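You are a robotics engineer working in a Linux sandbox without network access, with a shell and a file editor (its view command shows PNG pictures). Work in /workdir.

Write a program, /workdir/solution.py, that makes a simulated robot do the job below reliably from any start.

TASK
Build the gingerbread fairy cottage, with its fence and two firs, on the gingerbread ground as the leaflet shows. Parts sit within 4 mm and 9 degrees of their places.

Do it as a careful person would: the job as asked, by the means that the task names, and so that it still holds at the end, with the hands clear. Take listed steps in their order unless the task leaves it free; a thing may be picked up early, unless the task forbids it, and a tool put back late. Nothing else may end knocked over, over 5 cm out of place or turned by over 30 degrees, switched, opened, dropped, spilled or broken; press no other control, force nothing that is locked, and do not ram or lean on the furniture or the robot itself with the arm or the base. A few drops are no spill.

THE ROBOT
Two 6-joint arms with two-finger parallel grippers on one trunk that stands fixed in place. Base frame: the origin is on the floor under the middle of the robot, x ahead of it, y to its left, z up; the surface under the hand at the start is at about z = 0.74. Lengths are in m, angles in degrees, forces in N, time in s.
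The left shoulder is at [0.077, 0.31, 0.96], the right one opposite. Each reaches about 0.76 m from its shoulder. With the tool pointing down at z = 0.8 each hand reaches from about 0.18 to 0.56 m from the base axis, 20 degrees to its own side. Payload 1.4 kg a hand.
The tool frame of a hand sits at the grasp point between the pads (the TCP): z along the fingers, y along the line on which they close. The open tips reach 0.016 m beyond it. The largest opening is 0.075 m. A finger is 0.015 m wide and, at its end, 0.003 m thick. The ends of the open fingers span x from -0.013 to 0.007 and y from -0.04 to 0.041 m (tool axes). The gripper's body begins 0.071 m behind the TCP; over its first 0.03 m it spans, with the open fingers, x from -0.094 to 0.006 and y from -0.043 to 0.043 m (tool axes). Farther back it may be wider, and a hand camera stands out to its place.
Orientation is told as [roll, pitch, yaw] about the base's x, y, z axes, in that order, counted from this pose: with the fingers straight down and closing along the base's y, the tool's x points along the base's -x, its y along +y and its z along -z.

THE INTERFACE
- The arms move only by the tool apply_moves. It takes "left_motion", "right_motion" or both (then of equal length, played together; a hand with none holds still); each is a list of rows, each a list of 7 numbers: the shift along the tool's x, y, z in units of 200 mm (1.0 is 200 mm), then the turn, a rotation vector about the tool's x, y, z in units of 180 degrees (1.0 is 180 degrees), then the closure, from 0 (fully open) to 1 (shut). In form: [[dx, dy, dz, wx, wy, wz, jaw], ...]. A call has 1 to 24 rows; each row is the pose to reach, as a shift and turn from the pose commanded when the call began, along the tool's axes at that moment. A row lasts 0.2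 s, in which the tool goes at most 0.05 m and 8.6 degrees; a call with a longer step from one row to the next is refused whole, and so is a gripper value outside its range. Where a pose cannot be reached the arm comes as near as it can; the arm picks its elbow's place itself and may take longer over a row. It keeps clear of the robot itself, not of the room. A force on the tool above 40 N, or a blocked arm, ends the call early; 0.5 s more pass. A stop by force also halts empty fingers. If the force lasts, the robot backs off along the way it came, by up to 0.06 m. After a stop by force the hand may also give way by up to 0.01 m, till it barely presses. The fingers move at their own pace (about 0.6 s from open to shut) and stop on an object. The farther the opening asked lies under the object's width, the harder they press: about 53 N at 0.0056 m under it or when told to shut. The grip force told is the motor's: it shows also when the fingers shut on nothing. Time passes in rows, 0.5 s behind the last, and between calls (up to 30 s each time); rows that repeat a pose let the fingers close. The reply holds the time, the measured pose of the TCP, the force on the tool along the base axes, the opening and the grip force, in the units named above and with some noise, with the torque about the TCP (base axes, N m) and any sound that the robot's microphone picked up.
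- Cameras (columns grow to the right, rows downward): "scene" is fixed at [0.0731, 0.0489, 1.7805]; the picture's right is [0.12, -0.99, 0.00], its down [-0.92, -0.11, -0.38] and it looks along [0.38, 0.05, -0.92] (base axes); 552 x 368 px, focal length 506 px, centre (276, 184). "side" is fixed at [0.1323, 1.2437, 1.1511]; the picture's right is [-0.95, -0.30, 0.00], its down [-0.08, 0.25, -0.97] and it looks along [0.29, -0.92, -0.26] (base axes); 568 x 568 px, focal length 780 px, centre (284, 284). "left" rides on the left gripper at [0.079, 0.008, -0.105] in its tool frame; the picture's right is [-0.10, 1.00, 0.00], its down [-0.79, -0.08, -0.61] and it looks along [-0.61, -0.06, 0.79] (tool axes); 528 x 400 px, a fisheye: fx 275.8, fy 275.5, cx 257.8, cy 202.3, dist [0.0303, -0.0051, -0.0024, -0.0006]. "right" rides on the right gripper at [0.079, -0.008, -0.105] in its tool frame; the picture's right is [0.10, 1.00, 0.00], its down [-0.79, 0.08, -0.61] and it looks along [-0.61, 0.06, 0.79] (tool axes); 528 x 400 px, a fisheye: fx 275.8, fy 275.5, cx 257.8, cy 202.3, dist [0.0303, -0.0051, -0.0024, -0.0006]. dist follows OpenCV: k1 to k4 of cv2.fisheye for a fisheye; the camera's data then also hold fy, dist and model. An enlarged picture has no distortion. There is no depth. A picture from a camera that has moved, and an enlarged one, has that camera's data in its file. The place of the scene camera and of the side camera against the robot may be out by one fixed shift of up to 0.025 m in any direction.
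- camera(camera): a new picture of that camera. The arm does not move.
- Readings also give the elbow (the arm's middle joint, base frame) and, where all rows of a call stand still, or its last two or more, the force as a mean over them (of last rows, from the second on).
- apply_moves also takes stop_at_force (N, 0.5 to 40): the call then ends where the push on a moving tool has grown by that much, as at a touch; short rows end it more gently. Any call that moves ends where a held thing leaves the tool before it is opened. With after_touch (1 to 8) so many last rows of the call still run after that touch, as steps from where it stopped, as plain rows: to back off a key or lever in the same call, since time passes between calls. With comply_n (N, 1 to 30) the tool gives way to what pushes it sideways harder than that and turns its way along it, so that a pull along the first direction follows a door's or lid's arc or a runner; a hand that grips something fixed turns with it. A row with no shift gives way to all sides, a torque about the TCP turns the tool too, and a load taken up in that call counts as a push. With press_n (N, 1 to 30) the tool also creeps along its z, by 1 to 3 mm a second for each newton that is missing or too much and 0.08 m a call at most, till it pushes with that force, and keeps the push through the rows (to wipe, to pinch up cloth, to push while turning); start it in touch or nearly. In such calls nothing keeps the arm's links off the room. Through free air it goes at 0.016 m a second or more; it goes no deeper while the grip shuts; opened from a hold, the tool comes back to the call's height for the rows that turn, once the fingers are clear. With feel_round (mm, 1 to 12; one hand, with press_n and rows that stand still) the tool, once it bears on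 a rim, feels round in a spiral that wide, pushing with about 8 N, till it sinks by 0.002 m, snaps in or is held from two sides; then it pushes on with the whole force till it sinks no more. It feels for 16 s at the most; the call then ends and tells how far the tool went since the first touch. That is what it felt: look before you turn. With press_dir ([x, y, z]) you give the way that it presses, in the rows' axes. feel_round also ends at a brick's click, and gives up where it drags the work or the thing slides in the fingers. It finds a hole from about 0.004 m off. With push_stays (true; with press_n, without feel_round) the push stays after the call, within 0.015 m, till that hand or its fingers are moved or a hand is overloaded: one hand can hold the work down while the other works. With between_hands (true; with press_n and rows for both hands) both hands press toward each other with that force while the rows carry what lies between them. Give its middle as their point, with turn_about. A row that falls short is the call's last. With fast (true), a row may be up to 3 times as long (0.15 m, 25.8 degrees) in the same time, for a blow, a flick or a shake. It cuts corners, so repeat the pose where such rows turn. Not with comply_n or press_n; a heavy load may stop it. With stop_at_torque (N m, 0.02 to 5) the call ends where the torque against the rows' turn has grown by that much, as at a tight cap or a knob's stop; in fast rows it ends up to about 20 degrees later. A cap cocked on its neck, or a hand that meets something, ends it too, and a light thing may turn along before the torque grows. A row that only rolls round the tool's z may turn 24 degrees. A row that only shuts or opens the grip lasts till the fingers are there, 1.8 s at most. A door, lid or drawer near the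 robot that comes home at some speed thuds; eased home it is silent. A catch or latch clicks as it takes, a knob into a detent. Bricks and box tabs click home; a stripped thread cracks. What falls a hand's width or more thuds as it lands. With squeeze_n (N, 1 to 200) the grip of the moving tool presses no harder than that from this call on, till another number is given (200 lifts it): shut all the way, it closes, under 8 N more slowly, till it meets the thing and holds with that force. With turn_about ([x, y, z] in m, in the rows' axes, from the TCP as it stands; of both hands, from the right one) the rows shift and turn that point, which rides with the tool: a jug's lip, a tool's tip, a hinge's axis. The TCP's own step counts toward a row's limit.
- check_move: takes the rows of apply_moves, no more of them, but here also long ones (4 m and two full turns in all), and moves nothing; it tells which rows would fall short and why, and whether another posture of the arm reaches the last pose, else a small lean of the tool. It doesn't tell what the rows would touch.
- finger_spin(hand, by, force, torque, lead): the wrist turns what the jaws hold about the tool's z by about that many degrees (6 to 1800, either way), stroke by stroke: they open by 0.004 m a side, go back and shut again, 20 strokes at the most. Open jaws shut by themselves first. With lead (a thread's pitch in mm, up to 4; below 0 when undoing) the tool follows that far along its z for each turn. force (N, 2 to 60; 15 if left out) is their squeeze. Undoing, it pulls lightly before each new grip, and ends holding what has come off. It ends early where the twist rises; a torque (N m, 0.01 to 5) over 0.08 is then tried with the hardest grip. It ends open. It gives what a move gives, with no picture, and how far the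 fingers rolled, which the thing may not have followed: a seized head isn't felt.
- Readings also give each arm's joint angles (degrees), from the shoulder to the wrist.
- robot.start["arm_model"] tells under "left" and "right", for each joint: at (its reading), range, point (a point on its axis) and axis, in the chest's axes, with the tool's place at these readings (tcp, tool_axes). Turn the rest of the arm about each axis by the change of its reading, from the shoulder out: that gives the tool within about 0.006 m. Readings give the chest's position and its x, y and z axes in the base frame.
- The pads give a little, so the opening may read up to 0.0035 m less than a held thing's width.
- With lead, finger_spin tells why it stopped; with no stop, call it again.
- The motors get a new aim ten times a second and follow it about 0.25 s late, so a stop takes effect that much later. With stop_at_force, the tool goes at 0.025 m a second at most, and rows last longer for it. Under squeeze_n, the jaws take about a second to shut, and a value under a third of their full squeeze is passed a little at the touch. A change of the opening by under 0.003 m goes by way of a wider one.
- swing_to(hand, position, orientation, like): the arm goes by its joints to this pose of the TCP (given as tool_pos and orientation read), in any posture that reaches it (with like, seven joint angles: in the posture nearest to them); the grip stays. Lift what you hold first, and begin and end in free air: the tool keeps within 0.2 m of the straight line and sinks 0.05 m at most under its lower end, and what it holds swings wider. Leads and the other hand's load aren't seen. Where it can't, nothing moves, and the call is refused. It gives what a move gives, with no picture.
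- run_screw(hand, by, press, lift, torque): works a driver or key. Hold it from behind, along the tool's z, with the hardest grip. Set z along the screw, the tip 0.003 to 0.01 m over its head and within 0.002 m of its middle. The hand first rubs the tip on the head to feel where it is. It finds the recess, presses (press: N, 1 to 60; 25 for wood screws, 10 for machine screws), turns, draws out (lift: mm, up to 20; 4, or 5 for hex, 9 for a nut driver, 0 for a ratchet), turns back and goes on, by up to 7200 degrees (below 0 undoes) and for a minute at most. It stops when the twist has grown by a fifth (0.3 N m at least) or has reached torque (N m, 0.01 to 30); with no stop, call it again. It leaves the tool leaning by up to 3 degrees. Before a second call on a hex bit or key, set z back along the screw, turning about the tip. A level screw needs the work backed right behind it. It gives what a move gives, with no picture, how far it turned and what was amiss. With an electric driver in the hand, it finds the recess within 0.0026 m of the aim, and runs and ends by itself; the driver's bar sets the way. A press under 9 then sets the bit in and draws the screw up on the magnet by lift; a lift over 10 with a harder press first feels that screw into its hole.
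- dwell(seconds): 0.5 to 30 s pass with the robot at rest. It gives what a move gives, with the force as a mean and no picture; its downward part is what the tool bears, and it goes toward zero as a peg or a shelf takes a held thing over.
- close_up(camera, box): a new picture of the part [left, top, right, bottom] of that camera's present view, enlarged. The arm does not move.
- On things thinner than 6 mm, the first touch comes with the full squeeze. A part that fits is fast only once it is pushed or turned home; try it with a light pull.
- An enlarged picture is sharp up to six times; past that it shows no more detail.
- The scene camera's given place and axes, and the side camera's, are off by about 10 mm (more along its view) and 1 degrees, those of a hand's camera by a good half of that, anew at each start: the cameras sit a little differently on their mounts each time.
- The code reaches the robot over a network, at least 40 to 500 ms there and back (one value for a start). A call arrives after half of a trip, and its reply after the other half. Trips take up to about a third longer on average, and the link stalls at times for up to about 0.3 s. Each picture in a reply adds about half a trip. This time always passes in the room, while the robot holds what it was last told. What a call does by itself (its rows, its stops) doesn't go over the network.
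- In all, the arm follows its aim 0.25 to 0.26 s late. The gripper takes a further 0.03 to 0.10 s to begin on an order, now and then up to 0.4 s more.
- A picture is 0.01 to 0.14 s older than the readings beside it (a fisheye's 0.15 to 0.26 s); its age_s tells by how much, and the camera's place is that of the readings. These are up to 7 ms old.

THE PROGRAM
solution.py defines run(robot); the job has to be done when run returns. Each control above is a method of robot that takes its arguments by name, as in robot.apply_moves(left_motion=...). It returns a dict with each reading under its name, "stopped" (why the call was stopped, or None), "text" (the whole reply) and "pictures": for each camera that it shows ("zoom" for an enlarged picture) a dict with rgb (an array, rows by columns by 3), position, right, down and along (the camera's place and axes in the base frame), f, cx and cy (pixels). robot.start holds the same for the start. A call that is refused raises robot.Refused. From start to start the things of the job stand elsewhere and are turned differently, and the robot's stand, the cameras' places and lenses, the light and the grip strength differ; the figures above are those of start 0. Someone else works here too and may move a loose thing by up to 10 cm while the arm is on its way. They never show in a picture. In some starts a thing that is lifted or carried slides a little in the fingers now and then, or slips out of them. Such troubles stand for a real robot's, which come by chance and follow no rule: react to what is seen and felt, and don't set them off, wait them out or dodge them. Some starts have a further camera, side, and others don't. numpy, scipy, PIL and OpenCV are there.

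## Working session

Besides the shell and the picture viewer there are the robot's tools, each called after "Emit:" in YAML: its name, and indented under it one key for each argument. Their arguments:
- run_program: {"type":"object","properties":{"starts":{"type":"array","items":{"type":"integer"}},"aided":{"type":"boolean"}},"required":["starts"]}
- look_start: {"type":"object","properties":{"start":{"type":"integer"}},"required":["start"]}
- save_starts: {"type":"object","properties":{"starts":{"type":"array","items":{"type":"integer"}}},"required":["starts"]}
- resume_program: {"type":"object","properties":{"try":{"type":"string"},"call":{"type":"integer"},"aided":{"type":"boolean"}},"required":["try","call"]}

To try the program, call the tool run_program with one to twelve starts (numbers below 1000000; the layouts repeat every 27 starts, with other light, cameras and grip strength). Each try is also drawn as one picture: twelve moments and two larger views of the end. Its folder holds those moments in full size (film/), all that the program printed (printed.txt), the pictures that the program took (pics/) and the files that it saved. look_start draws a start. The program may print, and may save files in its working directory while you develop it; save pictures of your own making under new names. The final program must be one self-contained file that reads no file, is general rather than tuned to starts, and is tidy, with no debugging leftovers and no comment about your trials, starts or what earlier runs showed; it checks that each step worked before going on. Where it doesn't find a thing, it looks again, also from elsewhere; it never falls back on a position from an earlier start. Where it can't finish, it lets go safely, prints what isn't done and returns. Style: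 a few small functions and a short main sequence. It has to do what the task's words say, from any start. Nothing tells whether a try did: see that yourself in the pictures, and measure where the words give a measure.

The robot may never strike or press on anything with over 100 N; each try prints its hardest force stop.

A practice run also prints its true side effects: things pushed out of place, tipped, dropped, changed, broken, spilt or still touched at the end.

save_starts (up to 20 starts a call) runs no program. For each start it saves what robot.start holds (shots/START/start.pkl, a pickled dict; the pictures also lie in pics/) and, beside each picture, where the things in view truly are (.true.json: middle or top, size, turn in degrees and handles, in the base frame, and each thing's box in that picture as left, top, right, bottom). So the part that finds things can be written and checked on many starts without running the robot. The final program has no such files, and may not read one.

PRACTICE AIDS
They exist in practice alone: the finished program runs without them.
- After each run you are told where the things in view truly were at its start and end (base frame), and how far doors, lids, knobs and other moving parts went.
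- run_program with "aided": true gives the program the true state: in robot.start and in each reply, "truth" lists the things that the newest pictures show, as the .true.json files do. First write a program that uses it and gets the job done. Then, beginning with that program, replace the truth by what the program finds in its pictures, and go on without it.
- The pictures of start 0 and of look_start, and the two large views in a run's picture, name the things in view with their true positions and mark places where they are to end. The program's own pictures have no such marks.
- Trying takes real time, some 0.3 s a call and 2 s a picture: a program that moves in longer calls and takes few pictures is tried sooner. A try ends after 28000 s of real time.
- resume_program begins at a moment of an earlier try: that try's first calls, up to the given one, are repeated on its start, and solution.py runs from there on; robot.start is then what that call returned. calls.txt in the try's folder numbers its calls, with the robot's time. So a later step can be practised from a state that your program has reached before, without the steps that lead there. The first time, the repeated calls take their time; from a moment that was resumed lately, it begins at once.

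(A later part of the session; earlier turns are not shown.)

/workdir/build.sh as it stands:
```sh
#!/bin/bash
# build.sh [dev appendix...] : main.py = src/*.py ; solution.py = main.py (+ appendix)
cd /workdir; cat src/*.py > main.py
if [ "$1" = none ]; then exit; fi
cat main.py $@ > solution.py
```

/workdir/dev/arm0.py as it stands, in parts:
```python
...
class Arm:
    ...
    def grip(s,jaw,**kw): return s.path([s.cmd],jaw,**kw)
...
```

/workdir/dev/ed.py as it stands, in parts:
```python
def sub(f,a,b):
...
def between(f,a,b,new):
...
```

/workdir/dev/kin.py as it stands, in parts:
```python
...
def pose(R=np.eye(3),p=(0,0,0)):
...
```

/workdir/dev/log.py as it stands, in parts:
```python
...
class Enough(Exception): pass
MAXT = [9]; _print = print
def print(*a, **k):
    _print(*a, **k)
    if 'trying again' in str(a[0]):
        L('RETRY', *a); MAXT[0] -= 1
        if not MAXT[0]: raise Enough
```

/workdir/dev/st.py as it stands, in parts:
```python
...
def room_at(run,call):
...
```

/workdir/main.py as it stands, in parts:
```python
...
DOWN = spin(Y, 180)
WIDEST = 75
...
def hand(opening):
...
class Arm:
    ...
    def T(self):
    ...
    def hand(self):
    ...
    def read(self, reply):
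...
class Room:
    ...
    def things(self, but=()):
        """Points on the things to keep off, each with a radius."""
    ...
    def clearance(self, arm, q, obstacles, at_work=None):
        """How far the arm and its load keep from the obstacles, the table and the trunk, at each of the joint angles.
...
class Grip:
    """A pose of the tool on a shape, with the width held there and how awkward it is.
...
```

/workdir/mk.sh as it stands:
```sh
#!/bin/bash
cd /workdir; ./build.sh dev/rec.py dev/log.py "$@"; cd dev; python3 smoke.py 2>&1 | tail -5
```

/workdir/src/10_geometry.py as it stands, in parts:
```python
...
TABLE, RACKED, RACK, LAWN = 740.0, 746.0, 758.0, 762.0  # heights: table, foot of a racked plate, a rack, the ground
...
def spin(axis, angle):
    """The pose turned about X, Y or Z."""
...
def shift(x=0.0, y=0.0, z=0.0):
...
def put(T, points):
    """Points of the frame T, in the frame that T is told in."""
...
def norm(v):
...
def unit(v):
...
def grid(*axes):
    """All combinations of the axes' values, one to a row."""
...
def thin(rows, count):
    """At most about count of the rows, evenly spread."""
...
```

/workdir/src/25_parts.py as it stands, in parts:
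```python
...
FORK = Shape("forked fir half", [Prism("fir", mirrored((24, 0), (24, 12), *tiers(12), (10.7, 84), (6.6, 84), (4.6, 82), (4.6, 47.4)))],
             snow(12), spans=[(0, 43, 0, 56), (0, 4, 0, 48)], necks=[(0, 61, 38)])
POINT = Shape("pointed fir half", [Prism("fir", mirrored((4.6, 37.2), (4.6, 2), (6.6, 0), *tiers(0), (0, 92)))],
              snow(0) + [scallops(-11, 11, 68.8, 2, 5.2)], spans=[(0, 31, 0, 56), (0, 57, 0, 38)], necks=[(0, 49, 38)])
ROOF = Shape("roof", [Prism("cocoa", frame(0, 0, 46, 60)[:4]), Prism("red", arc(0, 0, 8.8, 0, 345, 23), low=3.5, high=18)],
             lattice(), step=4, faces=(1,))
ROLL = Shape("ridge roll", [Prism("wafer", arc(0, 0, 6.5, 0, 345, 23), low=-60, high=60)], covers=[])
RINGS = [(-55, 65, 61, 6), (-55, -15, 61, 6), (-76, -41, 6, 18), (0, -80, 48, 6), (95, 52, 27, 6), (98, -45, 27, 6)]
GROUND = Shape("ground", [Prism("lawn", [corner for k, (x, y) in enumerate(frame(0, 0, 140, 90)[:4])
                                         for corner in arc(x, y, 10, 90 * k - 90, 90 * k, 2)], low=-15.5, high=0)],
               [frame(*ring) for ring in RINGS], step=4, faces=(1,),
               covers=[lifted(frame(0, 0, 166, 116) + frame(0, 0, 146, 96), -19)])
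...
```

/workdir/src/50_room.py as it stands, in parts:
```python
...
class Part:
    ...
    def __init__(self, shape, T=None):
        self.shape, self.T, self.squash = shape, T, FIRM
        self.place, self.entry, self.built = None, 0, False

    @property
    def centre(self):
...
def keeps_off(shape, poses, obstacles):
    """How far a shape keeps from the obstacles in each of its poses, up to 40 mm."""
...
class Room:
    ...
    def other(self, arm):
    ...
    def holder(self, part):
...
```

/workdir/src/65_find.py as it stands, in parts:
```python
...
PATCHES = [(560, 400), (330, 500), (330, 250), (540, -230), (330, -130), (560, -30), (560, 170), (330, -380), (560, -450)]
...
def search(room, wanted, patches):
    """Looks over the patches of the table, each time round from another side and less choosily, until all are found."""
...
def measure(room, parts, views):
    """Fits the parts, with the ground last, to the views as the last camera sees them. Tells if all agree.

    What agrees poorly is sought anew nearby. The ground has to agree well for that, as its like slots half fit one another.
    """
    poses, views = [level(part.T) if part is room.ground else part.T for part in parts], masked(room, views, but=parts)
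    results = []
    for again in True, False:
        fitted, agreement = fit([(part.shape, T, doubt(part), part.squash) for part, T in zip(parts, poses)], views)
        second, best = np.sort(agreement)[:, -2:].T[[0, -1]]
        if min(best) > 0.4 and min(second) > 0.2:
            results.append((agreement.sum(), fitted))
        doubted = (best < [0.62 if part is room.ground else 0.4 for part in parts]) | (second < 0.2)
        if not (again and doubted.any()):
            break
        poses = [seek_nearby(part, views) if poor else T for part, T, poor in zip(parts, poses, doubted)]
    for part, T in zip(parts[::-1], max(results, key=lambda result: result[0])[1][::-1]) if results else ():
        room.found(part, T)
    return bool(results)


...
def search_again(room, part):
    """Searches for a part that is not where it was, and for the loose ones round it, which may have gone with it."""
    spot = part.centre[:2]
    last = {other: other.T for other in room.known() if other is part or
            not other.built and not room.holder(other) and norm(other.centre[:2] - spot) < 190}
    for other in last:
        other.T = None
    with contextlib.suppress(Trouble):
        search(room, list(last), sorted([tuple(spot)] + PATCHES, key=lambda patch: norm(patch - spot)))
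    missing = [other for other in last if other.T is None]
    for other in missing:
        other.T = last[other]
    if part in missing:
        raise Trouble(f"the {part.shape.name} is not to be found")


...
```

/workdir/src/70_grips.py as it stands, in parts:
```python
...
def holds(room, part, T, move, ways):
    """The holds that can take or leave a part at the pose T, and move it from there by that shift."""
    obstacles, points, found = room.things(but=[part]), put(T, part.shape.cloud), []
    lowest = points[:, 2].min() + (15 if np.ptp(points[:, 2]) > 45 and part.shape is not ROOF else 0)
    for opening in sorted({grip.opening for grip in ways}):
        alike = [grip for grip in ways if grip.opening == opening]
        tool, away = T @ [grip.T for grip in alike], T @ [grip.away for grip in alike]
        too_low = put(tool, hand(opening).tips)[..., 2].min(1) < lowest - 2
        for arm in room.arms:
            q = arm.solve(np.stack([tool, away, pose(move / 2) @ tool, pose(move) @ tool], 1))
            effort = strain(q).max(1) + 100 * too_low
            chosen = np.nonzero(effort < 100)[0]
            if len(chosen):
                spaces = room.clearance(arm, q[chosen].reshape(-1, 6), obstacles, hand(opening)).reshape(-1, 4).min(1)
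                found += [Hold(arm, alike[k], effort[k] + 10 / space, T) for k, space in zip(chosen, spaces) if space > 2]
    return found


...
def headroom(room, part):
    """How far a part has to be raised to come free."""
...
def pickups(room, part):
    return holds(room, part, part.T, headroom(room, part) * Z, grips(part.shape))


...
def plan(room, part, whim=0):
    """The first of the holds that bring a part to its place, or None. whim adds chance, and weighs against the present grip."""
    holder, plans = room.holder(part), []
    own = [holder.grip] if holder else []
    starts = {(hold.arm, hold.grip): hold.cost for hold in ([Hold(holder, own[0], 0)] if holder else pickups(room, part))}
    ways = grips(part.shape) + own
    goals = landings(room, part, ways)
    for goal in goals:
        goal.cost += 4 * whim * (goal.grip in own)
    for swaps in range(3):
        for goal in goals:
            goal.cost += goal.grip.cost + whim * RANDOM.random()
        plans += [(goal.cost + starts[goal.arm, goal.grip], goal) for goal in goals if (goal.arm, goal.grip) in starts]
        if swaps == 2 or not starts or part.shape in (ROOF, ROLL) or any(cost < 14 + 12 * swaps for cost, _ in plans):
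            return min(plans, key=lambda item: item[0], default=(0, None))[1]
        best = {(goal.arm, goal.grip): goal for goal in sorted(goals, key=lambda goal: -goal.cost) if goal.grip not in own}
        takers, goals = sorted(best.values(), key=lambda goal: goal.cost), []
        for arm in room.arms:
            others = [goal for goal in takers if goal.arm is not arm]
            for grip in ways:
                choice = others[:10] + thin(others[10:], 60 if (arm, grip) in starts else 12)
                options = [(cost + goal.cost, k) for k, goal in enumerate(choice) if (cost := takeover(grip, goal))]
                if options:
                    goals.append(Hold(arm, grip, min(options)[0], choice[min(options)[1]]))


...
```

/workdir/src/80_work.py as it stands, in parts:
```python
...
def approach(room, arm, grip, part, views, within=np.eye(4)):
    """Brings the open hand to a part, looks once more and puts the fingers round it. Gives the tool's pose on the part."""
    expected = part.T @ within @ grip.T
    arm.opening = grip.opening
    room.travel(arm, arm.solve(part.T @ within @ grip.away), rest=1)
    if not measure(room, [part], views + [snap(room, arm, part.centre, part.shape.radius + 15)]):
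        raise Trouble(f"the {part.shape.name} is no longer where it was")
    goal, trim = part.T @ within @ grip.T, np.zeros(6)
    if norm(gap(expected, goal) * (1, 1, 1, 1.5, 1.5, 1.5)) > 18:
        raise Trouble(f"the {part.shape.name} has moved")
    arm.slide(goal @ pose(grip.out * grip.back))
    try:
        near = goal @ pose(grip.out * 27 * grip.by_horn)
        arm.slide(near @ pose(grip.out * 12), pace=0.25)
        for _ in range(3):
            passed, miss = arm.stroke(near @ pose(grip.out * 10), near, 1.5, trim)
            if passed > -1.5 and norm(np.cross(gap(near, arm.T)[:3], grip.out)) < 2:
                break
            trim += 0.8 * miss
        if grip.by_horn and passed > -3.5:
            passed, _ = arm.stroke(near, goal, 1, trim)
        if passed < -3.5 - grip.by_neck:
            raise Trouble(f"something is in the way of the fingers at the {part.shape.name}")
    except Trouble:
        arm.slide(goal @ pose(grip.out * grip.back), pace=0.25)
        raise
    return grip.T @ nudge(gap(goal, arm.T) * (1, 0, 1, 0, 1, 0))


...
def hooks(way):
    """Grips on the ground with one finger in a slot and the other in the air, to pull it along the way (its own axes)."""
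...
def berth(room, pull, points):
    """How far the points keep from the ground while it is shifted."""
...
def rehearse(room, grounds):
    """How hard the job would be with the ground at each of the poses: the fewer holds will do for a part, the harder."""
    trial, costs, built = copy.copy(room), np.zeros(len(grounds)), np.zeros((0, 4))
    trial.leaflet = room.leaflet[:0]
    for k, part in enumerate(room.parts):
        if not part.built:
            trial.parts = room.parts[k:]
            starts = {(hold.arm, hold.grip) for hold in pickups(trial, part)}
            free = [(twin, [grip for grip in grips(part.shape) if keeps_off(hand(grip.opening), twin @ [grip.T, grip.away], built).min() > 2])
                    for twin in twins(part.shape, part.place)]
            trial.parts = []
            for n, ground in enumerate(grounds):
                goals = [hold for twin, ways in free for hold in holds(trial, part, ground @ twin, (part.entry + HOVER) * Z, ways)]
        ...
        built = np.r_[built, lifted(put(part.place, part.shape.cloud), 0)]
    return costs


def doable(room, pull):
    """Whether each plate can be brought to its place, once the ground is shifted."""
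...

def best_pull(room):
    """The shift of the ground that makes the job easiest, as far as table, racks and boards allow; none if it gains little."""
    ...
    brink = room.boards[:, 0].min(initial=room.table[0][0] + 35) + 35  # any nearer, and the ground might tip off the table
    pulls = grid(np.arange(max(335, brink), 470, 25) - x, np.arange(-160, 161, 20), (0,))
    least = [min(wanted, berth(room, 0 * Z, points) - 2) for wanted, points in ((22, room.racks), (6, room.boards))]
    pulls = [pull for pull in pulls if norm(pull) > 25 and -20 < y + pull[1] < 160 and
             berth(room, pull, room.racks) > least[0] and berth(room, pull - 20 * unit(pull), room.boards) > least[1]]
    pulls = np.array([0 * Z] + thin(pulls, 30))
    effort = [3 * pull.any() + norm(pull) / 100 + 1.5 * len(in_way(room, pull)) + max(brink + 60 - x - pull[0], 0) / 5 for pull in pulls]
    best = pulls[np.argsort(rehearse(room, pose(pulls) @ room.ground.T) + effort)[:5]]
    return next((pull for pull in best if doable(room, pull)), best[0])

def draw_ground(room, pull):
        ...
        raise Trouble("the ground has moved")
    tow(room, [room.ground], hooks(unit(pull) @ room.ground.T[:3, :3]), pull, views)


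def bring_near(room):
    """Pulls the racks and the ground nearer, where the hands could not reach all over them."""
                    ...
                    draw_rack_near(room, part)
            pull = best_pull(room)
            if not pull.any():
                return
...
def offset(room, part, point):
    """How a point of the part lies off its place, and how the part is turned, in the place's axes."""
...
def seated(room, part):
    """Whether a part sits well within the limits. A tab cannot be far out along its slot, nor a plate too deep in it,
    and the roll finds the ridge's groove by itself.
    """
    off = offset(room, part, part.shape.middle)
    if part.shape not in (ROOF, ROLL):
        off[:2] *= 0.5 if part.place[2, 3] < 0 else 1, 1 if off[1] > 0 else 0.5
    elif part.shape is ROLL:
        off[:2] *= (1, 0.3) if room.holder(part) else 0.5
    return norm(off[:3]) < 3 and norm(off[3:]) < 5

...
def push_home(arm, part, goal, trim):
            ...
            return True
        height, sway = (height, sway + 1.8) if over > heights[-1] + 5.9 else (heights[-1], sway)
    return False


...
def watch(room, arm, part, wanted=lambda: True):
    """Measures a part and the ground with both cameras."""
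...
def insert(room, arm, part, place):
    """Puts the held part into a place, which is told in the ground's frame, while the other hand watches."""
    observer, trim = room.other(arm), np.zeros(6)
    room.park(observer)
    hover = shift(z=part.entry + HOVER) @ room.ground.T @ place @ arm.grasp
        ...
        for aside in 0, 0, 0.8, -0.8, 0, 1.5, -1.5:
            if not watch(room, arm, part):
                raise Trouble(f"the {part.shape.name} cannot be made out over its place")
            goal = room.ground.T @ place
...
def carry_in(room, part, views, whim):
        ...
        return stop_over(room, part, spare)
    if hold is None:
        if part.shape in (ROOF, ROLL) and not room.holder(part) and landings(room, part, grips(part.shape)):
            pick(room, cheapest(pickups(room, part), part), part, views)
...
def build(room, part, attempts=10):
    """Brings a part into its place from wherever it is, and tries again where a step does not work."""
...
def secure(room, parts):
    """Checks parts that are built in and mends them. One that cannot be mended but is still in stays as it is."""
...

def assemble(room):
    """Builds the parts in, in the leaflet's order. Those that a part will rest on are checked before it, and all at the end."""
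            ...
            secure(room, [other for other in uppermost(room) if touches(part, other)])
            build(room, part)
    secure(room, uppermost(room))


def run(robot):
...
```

View /workdir/v/g.png

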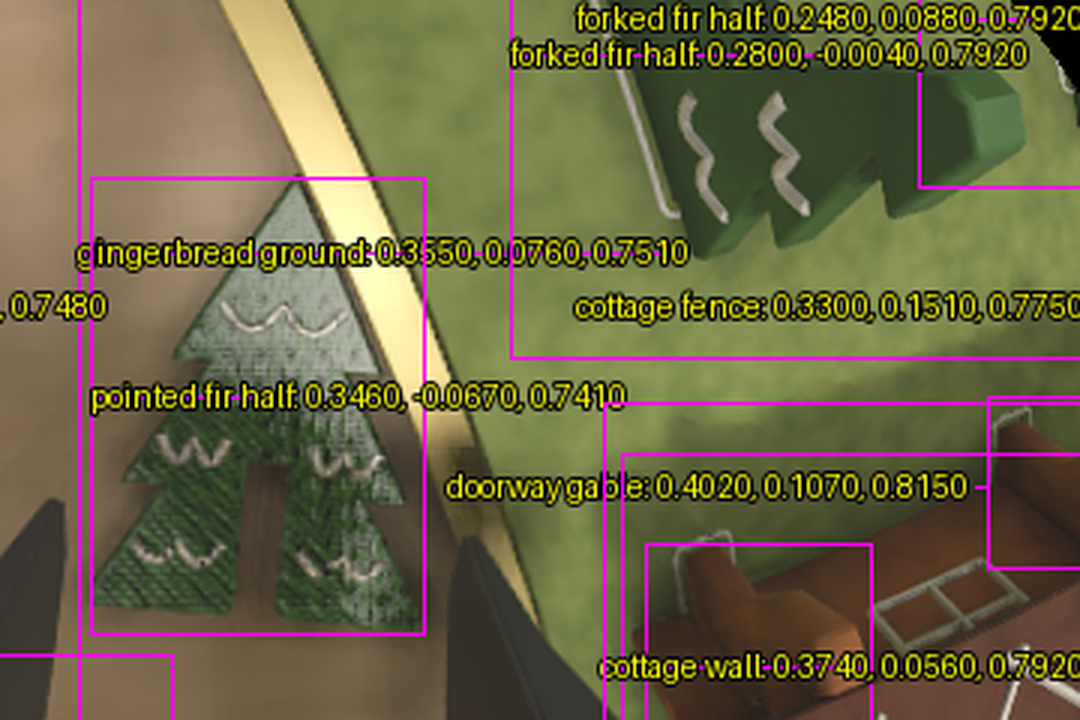

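```bash
cd /workdir; cp -r src /tmp/src_036; cat > /tmp/e1.py <<'E'
exec(open('dev/ed.py').read())
W='src/80_work.py';G='src/70_grips.py';F='src/65_find.py';R='src/50_room.py'
sub(R,'''        self.place, self.entry, self.built = None, 0, False

''','''        self.place, self.entry, self.built, self.by_neck_only = None, 0, False, False

    @property
    def grips(self):
        return [grip for grip in grips(self.shape) if grip.by_neck or not self.by_neck_only]

''')
sub(G,'headroom(room, part) * Z, grips(part.shape))','headroom(room, part) * Z, part.grips)')
sub(G,'ways = grips(part.shape) + own','ways = part.grips + own')
sub(W,'''[grip for grip in grips(part.shape) if keeps_off(''','''[grip for grip in part.grips if keeps_off(''')
sub(W,'''        if passed < -3.5 - grip.by_neck:
''','''        if passed < -3.5 - grip.by_neck - 3.5 * (put(goal, arm.hand.tips)[:, 2].min() < TABLE + 3):
''')
sub(W,'''    """Whether a part sits well within the limits. A tab cannot be far out along its slot, nor a plate too deep in it,
    and the roll finds the ridge's groove by itself.
    """
    off = offset(room, part, part.shape.middle)
    if part.shape not in (ROOF, ROLL):
        off[:2] *= 0.5 if part.place[2, 3] < 0 else 1, 1 if off[1] > 0 else 0.5
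    elif part.shape is ROLL:
        off[:2] *= (1, 0.3) if room.holder(part) else 0.5
''','''    """Whether a part sits well within the limits, or will once it is let go.

    A tab cannot be far out along its slot, nor a plate too deep in it, and the roll finds the ridge's groove by itself.
    """
    off, held = offset(room, part, part.shape.middle), room.holder(part)
    if part.shape not in (ROOF, ROLL):
        off[:2] *= 0.5 if part.place[2, 3] < 0 else 1, 0.5 if held or off[1] < 0 else 1
    elif part.shape is ROLL:
        off[:3] *= (0.7, 0.3, 1.3) if held else (0.4, 0.4, 0.7)
''')
sub(W,'''(heights[-1], sway)
    return False
''','''(heights[-1], sway)
    return over < 5.5
''')
sub(W,'''    observer, trim = room.other(arm), np.zeros(6)
''','''    observer, trim, down = room.other(arm), np.zeros(6), False
''')
sub(W,'''            if not watch(room, arm, part):
''','''            if not (down and part.shape is ROLL or watch(room, arm, part)):
''')
sub(W,'''np.arange(-160, 161, 20), (0,))''','''np.arange(-160, 161, 20), (0,))''')
sub(W,'''-20 < y + pull[1] < 160''','''-50 < y + pull[1] < 160''')
sub(W,'''thin(pulls, 30))''','''thin(pulls, 450 // sum(not part.built for part in room.parts)))''')
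sub(W,'''    if hold is None:
        if part.shape in (ROOF''','''    if hold is None and part.by_neck_only:
        part.by_neck_only = False
        return False
    if hold is None:
        if part.shape in (ROOF''')
sub(W,'''def assemble(room):''','''def spare_firs(room):
    """Shifts the ground, if need be, so that the firs can go in by their necks; a grip on their faces may flatten them."""
    for part in room.parts:
        part.by_neck_only = part.shape in (FORK, POINT)
    if not doable(room, 0 * Z):
        bring_near(room, done=lambda: doable(room, 0 * Z))


def assemble(room):''')
sub(W,'''            build(room, part)
    secure(room, uppermost''','''            build(room, part)
        if part.shape is ROLL:
            spare_firs(room)
    secure(room, uppermost''')
sub(W,'''def bring_near(room):''','''def bring_near(room, done=lambda: False):''')
sub(W,'''            pull = best_pull(room)
            if not pull.any():''','''            pull = 0 * Z if done() else best_pull(room)
            if not pull.any():''')
sub(F,'''if min(best) > 0.4 and min(second) > 0.2:''','''if min(best) > (0.4 if len(views) < 3 else 0.32) and min(second) > 0.2:''')
sub(F,'''        search(room, list(last), sorted([tuple(spot)] + PATCHES, key=lambda patch: norm(patch - spot)))''','''        patches = sorted([tuple(spot)] + PATCHES, key=lambda patch: norm(patch - spot))
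        search(room, list(last), patches[:2] if part.built else patches)''')
E
python3 /tmp/e1.py; cat dev/ed.py; cat dev/fake.py | head -60; ./build.sh none
cat > dev/t82.py <<'E'
from st import *
import glob,time
def chain_(h):
    t=''
    while isinstance(h,Hold): t+=f'{h.arm.name[0].upper()}{h.grip.width:.0f}';h=h.then
    return t
for r in sys.argv[1:]:
    run=f'036_start{r}';n=int(next(l for l in open(f'/workdir/runs/{run}/log.txt') if 'STATE built ridge' in l).split()[0])
    room=room_at(run,n);T=room.ground.T
    for p in room.parts: p.by_neck_only=p.shape in(FORK,POINT)
    t=time.time();ok=doable(room,0*Z);print(run,n,T[:2,3],round(np.degrees(np.arctan2(T[1,0],T[0,0]))),ok,'brink',room.boards[:,0].min()+35)
    if not ok:
        pull=best_pull(room);print('  pull',pull,doable(room,pull),time.time()-t)
        if pull.any():
            H=holds(room,room.ground,T,pull,hooks(unit(pull)@T[:3,:3]));print('  hooks',len(H),sorted((round(h.cost+h.grip.cost,1),h.arm.name) for h in H)[:4])
E
cd dev; (python3 t82.py 27 29 30 34 > /tmp/a.txt & python3 t82.py 33 35 36 37 > /tmp/b.txt; wait); cat /tmp/a.txt /tmp/b.txt
```

```text
def sub(f,a,b):
    s=open(f).read();assert s.count(a)==1,(f,a,s.count(a));open(f,'w').write(s.replace(a,b))
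def between(f,a,b,new):
    s=open(f).read();i=s.index(a);j=s.index(b,i+1) if b else len(s);open(f,'w').write(s[:i]+new+s[j:])
"kinematic stand-in for the robot: checks rows, gives blank pictures"
from dv import *
import os
class Refused(Exception): pass
class Fake:
    Refused=Refused
    def __init__(s,n):
        s.start=pickle.load(open(f'/workdir/shots/{n}/start.pkl','rb'));s.t=0;s.T={};s.w={'left':.075,'right':.075};s.mount={};s.calls=0
        for h in s.w:
            T=pose(np.array(s.start[h+'_tool_pos'])*1e3);T[:3,:3]=Rotation.from_euler('xyz',s.start[h+'_orientation'],degrees=True).as_matrix();s.T[h]=T@DOWN
            s.mount[h]=inv(s.T[h])@camera_pose(s.start['pictures'][h])
    def reply(s):
        r={'t':s.t,'stopped':None};s.calls+=1
        for h in s.w:
            r[h+'_tool_pos']=s.T[h][:3,3]/1e3;r[h+'_orientation']=Rotation.from_matrix((s.T[h]@inv(DOWN))[:3,:3]).as_euler('xyz',degrees=True);r[h+'_width']=s.w[h];r[h+'_contact_force']=[0,0,0];r[h+'_finger_force']=0
        return r
    def swing_to(s,hand,position,orientation): return s.reply()
    def dwell(s,seconds): return s.reply()
    def camera(s,camera): return {'pictures':{camera:s.start['pictures'][camera]}}
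    def apply_moves(s,**kw):
        for h in s.w:
            if h+'_motion' in kw:
                rows=np.array(kw[h+'_motion']);assert 1<=len(rows)<=24
                T=s.T[h]@nudge(np.r_[np.zeros((1,6)),rows[:,:6]]*(200,200,200,180,180,180));g=gap(T[:-1],T[1:])
                assert norm(g[:,:3]).max()<50 and norm(g[:,3:]).max()<8.6,g
                s.T[h]=T[-1];s.w[h]=.075*(1-rows[-1,6]);s.t+=.2*len(rows)+.8
        return s.reply()
    def close_up(s,camera,box):
        C=s.T[camera]@s.mount[camera];s.t+=2.5
        return {'pictures':{'zoom':dict(rgb=np.zeros((528,528,3),np.uint8),f=600,cx=264,cy=264,position=C[:3,3]/1e3,right=C[:3,0],down=C[:3,1],along=C[:3,2])}}

def true_boards(n):
    things={t['name']:t for cam in('scene','side') if os.path.exists(f'/workdir/shots/{n}/pics/000_{cam}.true.json') for t in json.load(open(f'/workdir/shots/{n}/pics/000_{cam}.true.json'))['things'] if 'board' in t['name']}
    if 'marble wafer board' not in things:
        d=[t for t in json.load(open(f'/workdir/shots/{n}/pics/000_scene.true.json'))['things']+json.load(open(f'/workdir/shots/{n}/pics/000_side.true.json'))['things'] if 'fence' in t['name'] or 'cottage door' in t['name']]
        c=np.mean([t['centre'] for t in d],0);things['w']=dict(centre=(c[0]-.1,c[1]+.01,.744),yaw=-90,size=(.16,.06,.008))
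    return np.concatenate([np.zeros((0,3))]+[put(pose(np.array(t['centre'])*1e3)@spin(Z,t['yaw']),grid(np.arange(-.5,.51,.05)*t['size'][0]*1e3,np.arange(-.5,.51,.1)*t['size'][1]*1e3,(4,))) for t in things.values()])
036_start27 535 [369.8  31.5] -8 True brink 283.30942003554975
036_start29 460 [360.2 129.5] -179 False brink 355.7808264239774
  pull [ 95.6 -40.    0. ] True 1.110896348953247
  hooks 0 []
036_start30 528 [373.1  89.7] 11 False brink 316.6437220158941
  pull [-38.1 -20.    0. ] True 1.3552660942077637
  hooks 3 [(np.float64(5.8), 'left'), (np.float64(7.5), 'left'), (np.float64(7.8), 'left')]
036_start34 427 [369.2 101.7] -96 True brink 294.64115685915374
036_start33 427 [357.5  82.7] -161 False brink 252.8568786483475
  pull [102.5 -40.    0. ] True 2.5489745140075684
  hooks 1 [(np.float64(10.0), 'left')]
036_start35 494 [418.9  46.9] -96 True brink 237.86636109933895
036_start36 427 [355.1 -16.2] 10 False brink 187.8003989052347
  pull [-20.1 -20.    0. ] True 1.2090709209442139
  hooks 1 [(np.float64(8.8), 'right')]
036_start37 521 [445.5   1.7] -88 True brink 326.44941153150353
```

```bash
cd /workdir; grep -n "^GROUND\|^RINGS\|^TABLE\|^LAWN" -A2 src/2*.py | cut -c1-220; cat > /tmp/e2.py <<'E'
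exec(open('dev/ed.py').read())
W='src/80_work.py'
between(W,'def hooks(way):','def berth(','''def hooks(way):
    """Grips on the ground with one finger in a slot or behind an edge and the other in the air, to shift it along the way (its own axes)."""
    pins, found = [], []
    for x, y, *halves in RINGS:
        slot, half = shift(x, y) @ spin(Z, 90 * np.argmax(halves)), max(halves) - 17
        lengthwise = way @ slot[:3, 0]
        pins += [slot @ shift(spot) for spot in (np.linspace(-half, half, 5) if abs(lengthwise) < 0.45 else [half * np.sign(lengthwise)])]
    for heading, half, out in (0, 150, 100), (90, 100, 150), (180, 150, 100), (270, 100, 150):
        edge = spin(Z, heading) @ shift(y=-out - 6)
        pins += [edge @ shift(spot) for spot in range(20 - half, half, 20) if way @ edge[:3, 1] > 0.7]
    for pin in pins:
        cost = abs(np.cross(pin[:3, 3], way)[2]) / 15 - pin[:3, 3] @ way / 40
        for flip, side, lean in grid((0, 180), (1, -1), (-27, -15, 0, 15, 27)):
            T = pin @ spin(Z, flip) @ spin(Y, lean) @ DOWN @ spin(X, 9 * side) @ shift(0, -side * 39, -7)
            found.append(Grip(GROUND, T, WIDEST, cost + (lean / 15) ** 2 - 3 * T[:3, 2] @ way))
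    return found


''')
E
python3 /tmp/e2.py; ./build.sh none; cd dev; sed -i 's/round(h.cost+h.grip.cost,1),h.arm.name)/round(float(h.cost+h.grip.cost),1),h.arm.name,tuple(put(h.grip.T,hand(75).tips)[put(h.grip.T,hand(75).tips)[:,2].argmin()].round().tolist()))/' t82.py; python3 t82.py 29 30 33 36
```

```text
src/25_parts.py:27:RINGS = [(-55, 65, 61, 6), (-55, -15, 61, 6), (-76, -41, 6, 18), (0, -80, 48, 6), (95, 52, 27, 6), (98, -45, 27, 6)]
src/25_parts.py:28:GROUND = Shape("ground", [Prism("lawn", [corner for k, (x, y) in enumerate(frame(0, 0, 140, 90)[:4])
src/25_parts.py-29-                                         for corner in arc(x, y, 10, 90 * k - 90, 90 * k, 2)], low=-15.5, high=0)],
src/25_parts.py-30-               [frame(*ring) for ring in RINGS], step=4, faces=(1,),
036_start29 460 [360.2 129.5] -179 False brink 355.7808264239774
  pull [ 95.6 -40.    0. ] True 2.328495502471924
  hooks 8 [(12.1, 'left', (156.0, 67.0, -9.0)), (12.3, 'left', (156.0, 87.0, -9.0)), (12.9, 'left', (156.0, 64.0, -11.0)), (13.4, 'left', (156.0, 84.0, -11.0))]
036_start30 528 [373.1  89.7] 11 False brink 316.6437220158941
  pull [-38.1 -20.    0. ] True 1.3867974281311035
  hooks 69 [(5.4, 'left', (156.0, 33.0, -9.0)), (5.5, 'left', (156.0, 33.0, -9.0)), (5.8, 'left', (89.0, 52.0, -11.0)), (5.8, 'left', (156.0, 44.0, -11.0))]
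036_start33 427 [357.5  82.7] -161 False brink 252.8568786483475
  pull [102.5 -40.    0. ] True 1.375098705291748
  hooks 18 [(10.0, 'left', (89.0, 52.0, -11.0)), (11.9, 'left', (156.0, 47.0, -9.0)), (12.4, 'left', (156.0, 67.0, -9.0)), (12.9, 'left', (156.0, 56.0, -11.0))]
036_start36 427 [355.1 -16.2] 10 False brink 187.8003989052347
  pull [-20.1 -20.    0. ] True 1.3181538581848145
  hooks 29 [(6.6, 'left', (156.0, 73.0, -9.0)), (6.7, 'left', (156.0, 84.0, -11.0)), (7.5, 'left', (156.0, 64.0, -11.0)), (8.4, 'left', (156.0, 44.0, -11.0))]
```

```bash
cd /workdir; cat > /tmp/e3.py <<'E'
exec(open('dev/ed.py').read())
W='src/80_work.py'
sub(W,'''    best = pulls[np.argsort(rehearse(room, pose(pulls) @ room.ground.T) + effort)[:5]]
''','''    costs = rehearse(room, pose(pulls) @ room.ground.T) + effort
    best = pulls[sorted(np.argsort(costs)[:12], key=lambda k: costs[k] + toil(room, pulls[k]))[:6]]
''')
sub(W,'''def best_pull(room):''','''def toil(room, pull):
    """How much harder than usual it is to get a finger to where it can shift the ground."""
    if not pull.any():
        return 0
    found = holds(room, room.ground, room.ground.T, pull, hooks(room, pull))
    return max(min((hold.cost + hold.grip.cost for hold in found), default=60) - 4, 0)


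def best_pull(room):''')
sub(W,'''hooks(unit(pull) @ room.ground.T[:3, :3])''','''hooks(room, pull)''')
sub(W,'''def hooks(way):
    """Grips on the ground with one finger in a slot or behind an edge and the other in the air, to shift it along the way (its own axes)."""
    pins, found = [], []
''','''def hooks(room, pull):
    """Grips that can shift the ground, with one finger in a slot or behind an edge and the other in the air."""
    way, pins, found = unit(pull) @ room.ground.T[:3, :3], [], []
''')
E
python3 /tmp/e3.py; ./build.sh none; cd dev; sed -i 's/hooks(unit(pull)@T\[:3,:3\])/hooks(room,pull)/' t82.py; (python3 t82.py 29 30 33 36 > /tmp/a.txt; python3 t42.py 0 1 2 3 4 | grep -v "^   " >> /tmp/a.txt) & python3 t42.py 5 6 7 8 9 10 11 12 13 | grep -v "^   " > /tmp/b.txt; wait; cat /tmp/a.txt /tmp/b.txt | cut -c1-250
```

```text
036_start29 460 [360.2 129.5] -179 False brink 355.7808264239774
  pull [ 95.6 -60.    0. ] True 10.885732889175415
  hooks 13 [(11.9, 'left', (156.0, 47.0, -9.0)), (12.0, 'left', (156.0, 67.0, -9.0)), (12.7, 'left', (156.0, 87.0, -9.0)), (13.1, 'left', (156.0, 44.0, -11.0))]
036_start30 528 [373.1  89.7] 11 False brink 316.6437220158941
  pull [-38.1 -20.    0. ] True 17.467564344406128
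  hooks 69 [(5.4, 'left', (156.0, 33.0, -9.0)), (5.5, 'left', (156.0, 33.0, -9.0)), (5.8, 'left', (89.0, 52.0, -11.0)), (5.8, 'left', (156.0, 44.0, -11.0))]
036_start33 427 [357.5  82.7] -161 False brink 252.8568786483475
  pull [102.5 -80.    0. ] True 10.097992181777954
  hooks 2 [(8.8, 'left', (89.0, 52.0, -11.0)), (9.8, 'left', (92.0, 52.0, -9.0))]
036_start36 427 [355.1 -16.2] 10 False brink 187.8003989052347
  pull [-20.1 -20.    0. ] True 23.337729692459106
  hooks 29 [(6.6, 'left', (156.0, 73.0, -9.0)), (6.7, 'left', (156.0, 84.0, -11.0)), (7.5, 'left', (156.0, 64.0, -11.0)), (8.4, 'left', (156.0, 44.0, -11.0))]
0 23s G[470.  77.] yaw -9 to[335.  57.] [] door:L31(2) wind:L31(1) wall:L7(7) wall:L7(6) fenc:R7(5) door:R7(8) roof:L18(3) roof:L18(2) ridg:L13(3) fork:R38(1) fork:R38(1) poin:NONE perch poin:R38(2)
1 14s G[528. 126.] yaw -88 to[360.  86.] ['roof'] door:L31(1) wind:L31(2) wall:L7(7) wall:L7(6) fenc:R7(5) door:R7(8) roof:L18(2) roof:L18(1) ridg:R13(4) fork:R38(1) fork:R38(1) poin:R38(1) poin:R38(1)
2 18s G[537. 172.] yaw -176 to[359. 112.] [] door:L31(1) wind:L31(2) wall:L7(7) wall:L7(7) fenc:R7(8) door:NONE perch roof:L18(4) roof:L18(1) ridg:R13(4) fork:R38(1) fork:R38(1) poin:R38L7R38(22) poin:R38L7R38(21)
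3 15s G[470. 125.] yaw 11 to[360.  45.] [] door:L31(1) wind:L31(1) wall:L7(7) wall:L7(6) fenc:R7(5) door:R7(8) roof:L18(2) roof:L18(3) ridg:R13(8) fork:R38(2) fork:R38(1) poin:NONE perch poin:R38(4)
4 12s G[522.  49.] yaw -90 to[423.  29.] ['ridg'] door:L31(2) wind:NONE wall:L7(7) wall:NONE fenc:R7(5) door:R7(8) roof:L18(3) roof:L18(1) ridg:L13(4) fork:R38(1) fork:R38(1) poin:R38(1) poin:R38(1)
5 21s G[526. 104.] yaw -87 to[360. 104.] [] door:L31(1) wind:L31(1) wall:L7(7) wall:L7(6) fenc:R7(5) door:R7(8) roof:L18(2) roof:L18(1) ridg:L13(2) fork:R38(1) fork:R38(1) poin:R38(1) poin:R38(1)
6 27s G[402.  57.] yaw -165 to[335. -23.] ['ridg'] door:L31(1) wind:L31(1) wall:L7(7) wall:L7(7) fenc:R7(5) door:R7(6) roof:L18(4) roof:L18(1) ridg:R13(3) fork:R38(1) fork:R38(0) poin:R38L7R38(20) poin:R7(8)
7 13s G[495.  99.] yaw -95 to[360.  99.] [] door:L31(1) wind:L31(2) wall:L7(7) wall:L7(6) fenc:R7(5) door:R7(7) roof:L18(2) roof:L18(1) ridg:R13(5) fork:R38(1) fork:R38(1) poin:R38(1) poin:R38(1)
8 12s G[476.  65.] yaw -93 to[435.  25.] [] door:L31(1) wind:L31(1) wall:L7(7) wall:L7(7) fenc:R7(5) door:R7(8) roof:R18(2) roof:L18(1) ridg:L13(2) fork:R38(1) fork:R38(1) poin:R38(1) poin:R38(1)
9 16s G[359. -22.] yaw 11 to[335. -42.] [] door:L31(1) wind:L31(1) wall:L7(7) wall:L7(6) fenc:R7(5) door:R7(7) roof:L18(4) roof:L18(2) ridg:R13(2) fork:R38(1) fork:R38(1) poin:R38(2) poin:R38(1)
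10 13s G[518.  13.] yaw -88 to[435.  13.] [] door:L31(1) wind:L31(1) wall:L7(7) wall:L7(7) fenc:R7(5) door:R7(8) roof:L18(3) roof:L18(1) ridg:NONE fork:R38(1) fork:R38(1) poin:R38(1) poin:R38(1)
11 15s G[402.   6.] yaw -91 to[360.  26.] [] door:L31(1) wind:L31(1) wall:L7(7) wall:L7(6) fenc:R7(5) door:R7(7) roof:R18(3) roof:L18(1) ridg:R13(8) fork:R38(1) fork:R38(1) poin:R38(1) poin:R38(1)
12 10s G[498. 110.] yaw -90 to[460. 110.] [] door:L31(1) wind:L31(2) wall:L7(7) wall:L7(6) fenc:R7(5) door:L7(8) roof:L18(3) roof:L18(1) ridg:L13(2) fork:R38(1) fork:R38(1) poin:R38(3) poin:R38(1)
13 14s G[514.  94.] yaw -90 to[385.  94.] ['ridg'] door:L31(1) wind:L31(2) wall:L7(7) wall:L7(6) fenc:R7(5) door:R7(8) roof:L18(2) roof:L18(1) ridg:L13(3) fork:R38(1) fork:R38(1) poin:R38(1) poin:R38(1)
```

```bash
cd /workdir; cat > /tmp/e4.py <<'E'
exec(open('dev/ed.py').read())
G='src/70_grips.py'
sub(G,'''    obstacles, points, found = room.things(but=[part]), put(T, part.shape.cloud), []
''','''    riders = [other for other in room.parts if other.built and part is room.ground]
    obstacles = [room.things(but=[part])] * 2 + [room.things(but=[part, *riders])] * 2
    points, found = put(T, part.shape.cloud), []
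''')
sub(G,'''room.clearance(arm, q[chosen].reshape(-1, 6), obstacles, hand(opening)).reshape(-1, 4).min(1)''','''np.min([room.clearance(arm, q[chosen, k], obstacles[k], hand(opening)) for k in range(4)], 0)''')
sub('dev/log.py','MAXT = [9]','MAXT = [16]')
sub('dev/log.py','if not MAXT[0]: raise Enough','if not MAXT[0] or SPY.t > 2600: raise Enough')
E
python3 /tmp/e4.py; ./mk.sh; cd dev; python3 t82.py 29 33
```

```text
end t=47 calls=17 cpu=2 built=0 
036_start29 460 [360.2 129.5] -179 False brink 355.7808264239774
  pull [ 95.6 -40.    0. ] True 6.296050786972046
  hooks 77 [(4.9, 'left', (156.0, -53.0, -9.0)), (5.4, 'left', (156.0, -73.0, -9.0)), (5.8, 'left', (156.0, -64.0, -11.0)), (5.9, 'left', (156.0, -33.0, -9.0))]
036_start33 427 [357.5  82.7] -161 False brink 252.8568786483475
  pull [102.5  20.    0. ] True 5.719458103179932
  hooks 59 [(5.0, 'left', (156.0, -13.0, -9.0)), (5.4, 'left', (156.0, -16.0, -11.0)), (5.7, 'left', (156.0, 7.0, -9.0)), (6.0, 'right', (156.0, -16.0, -11.0))]
```

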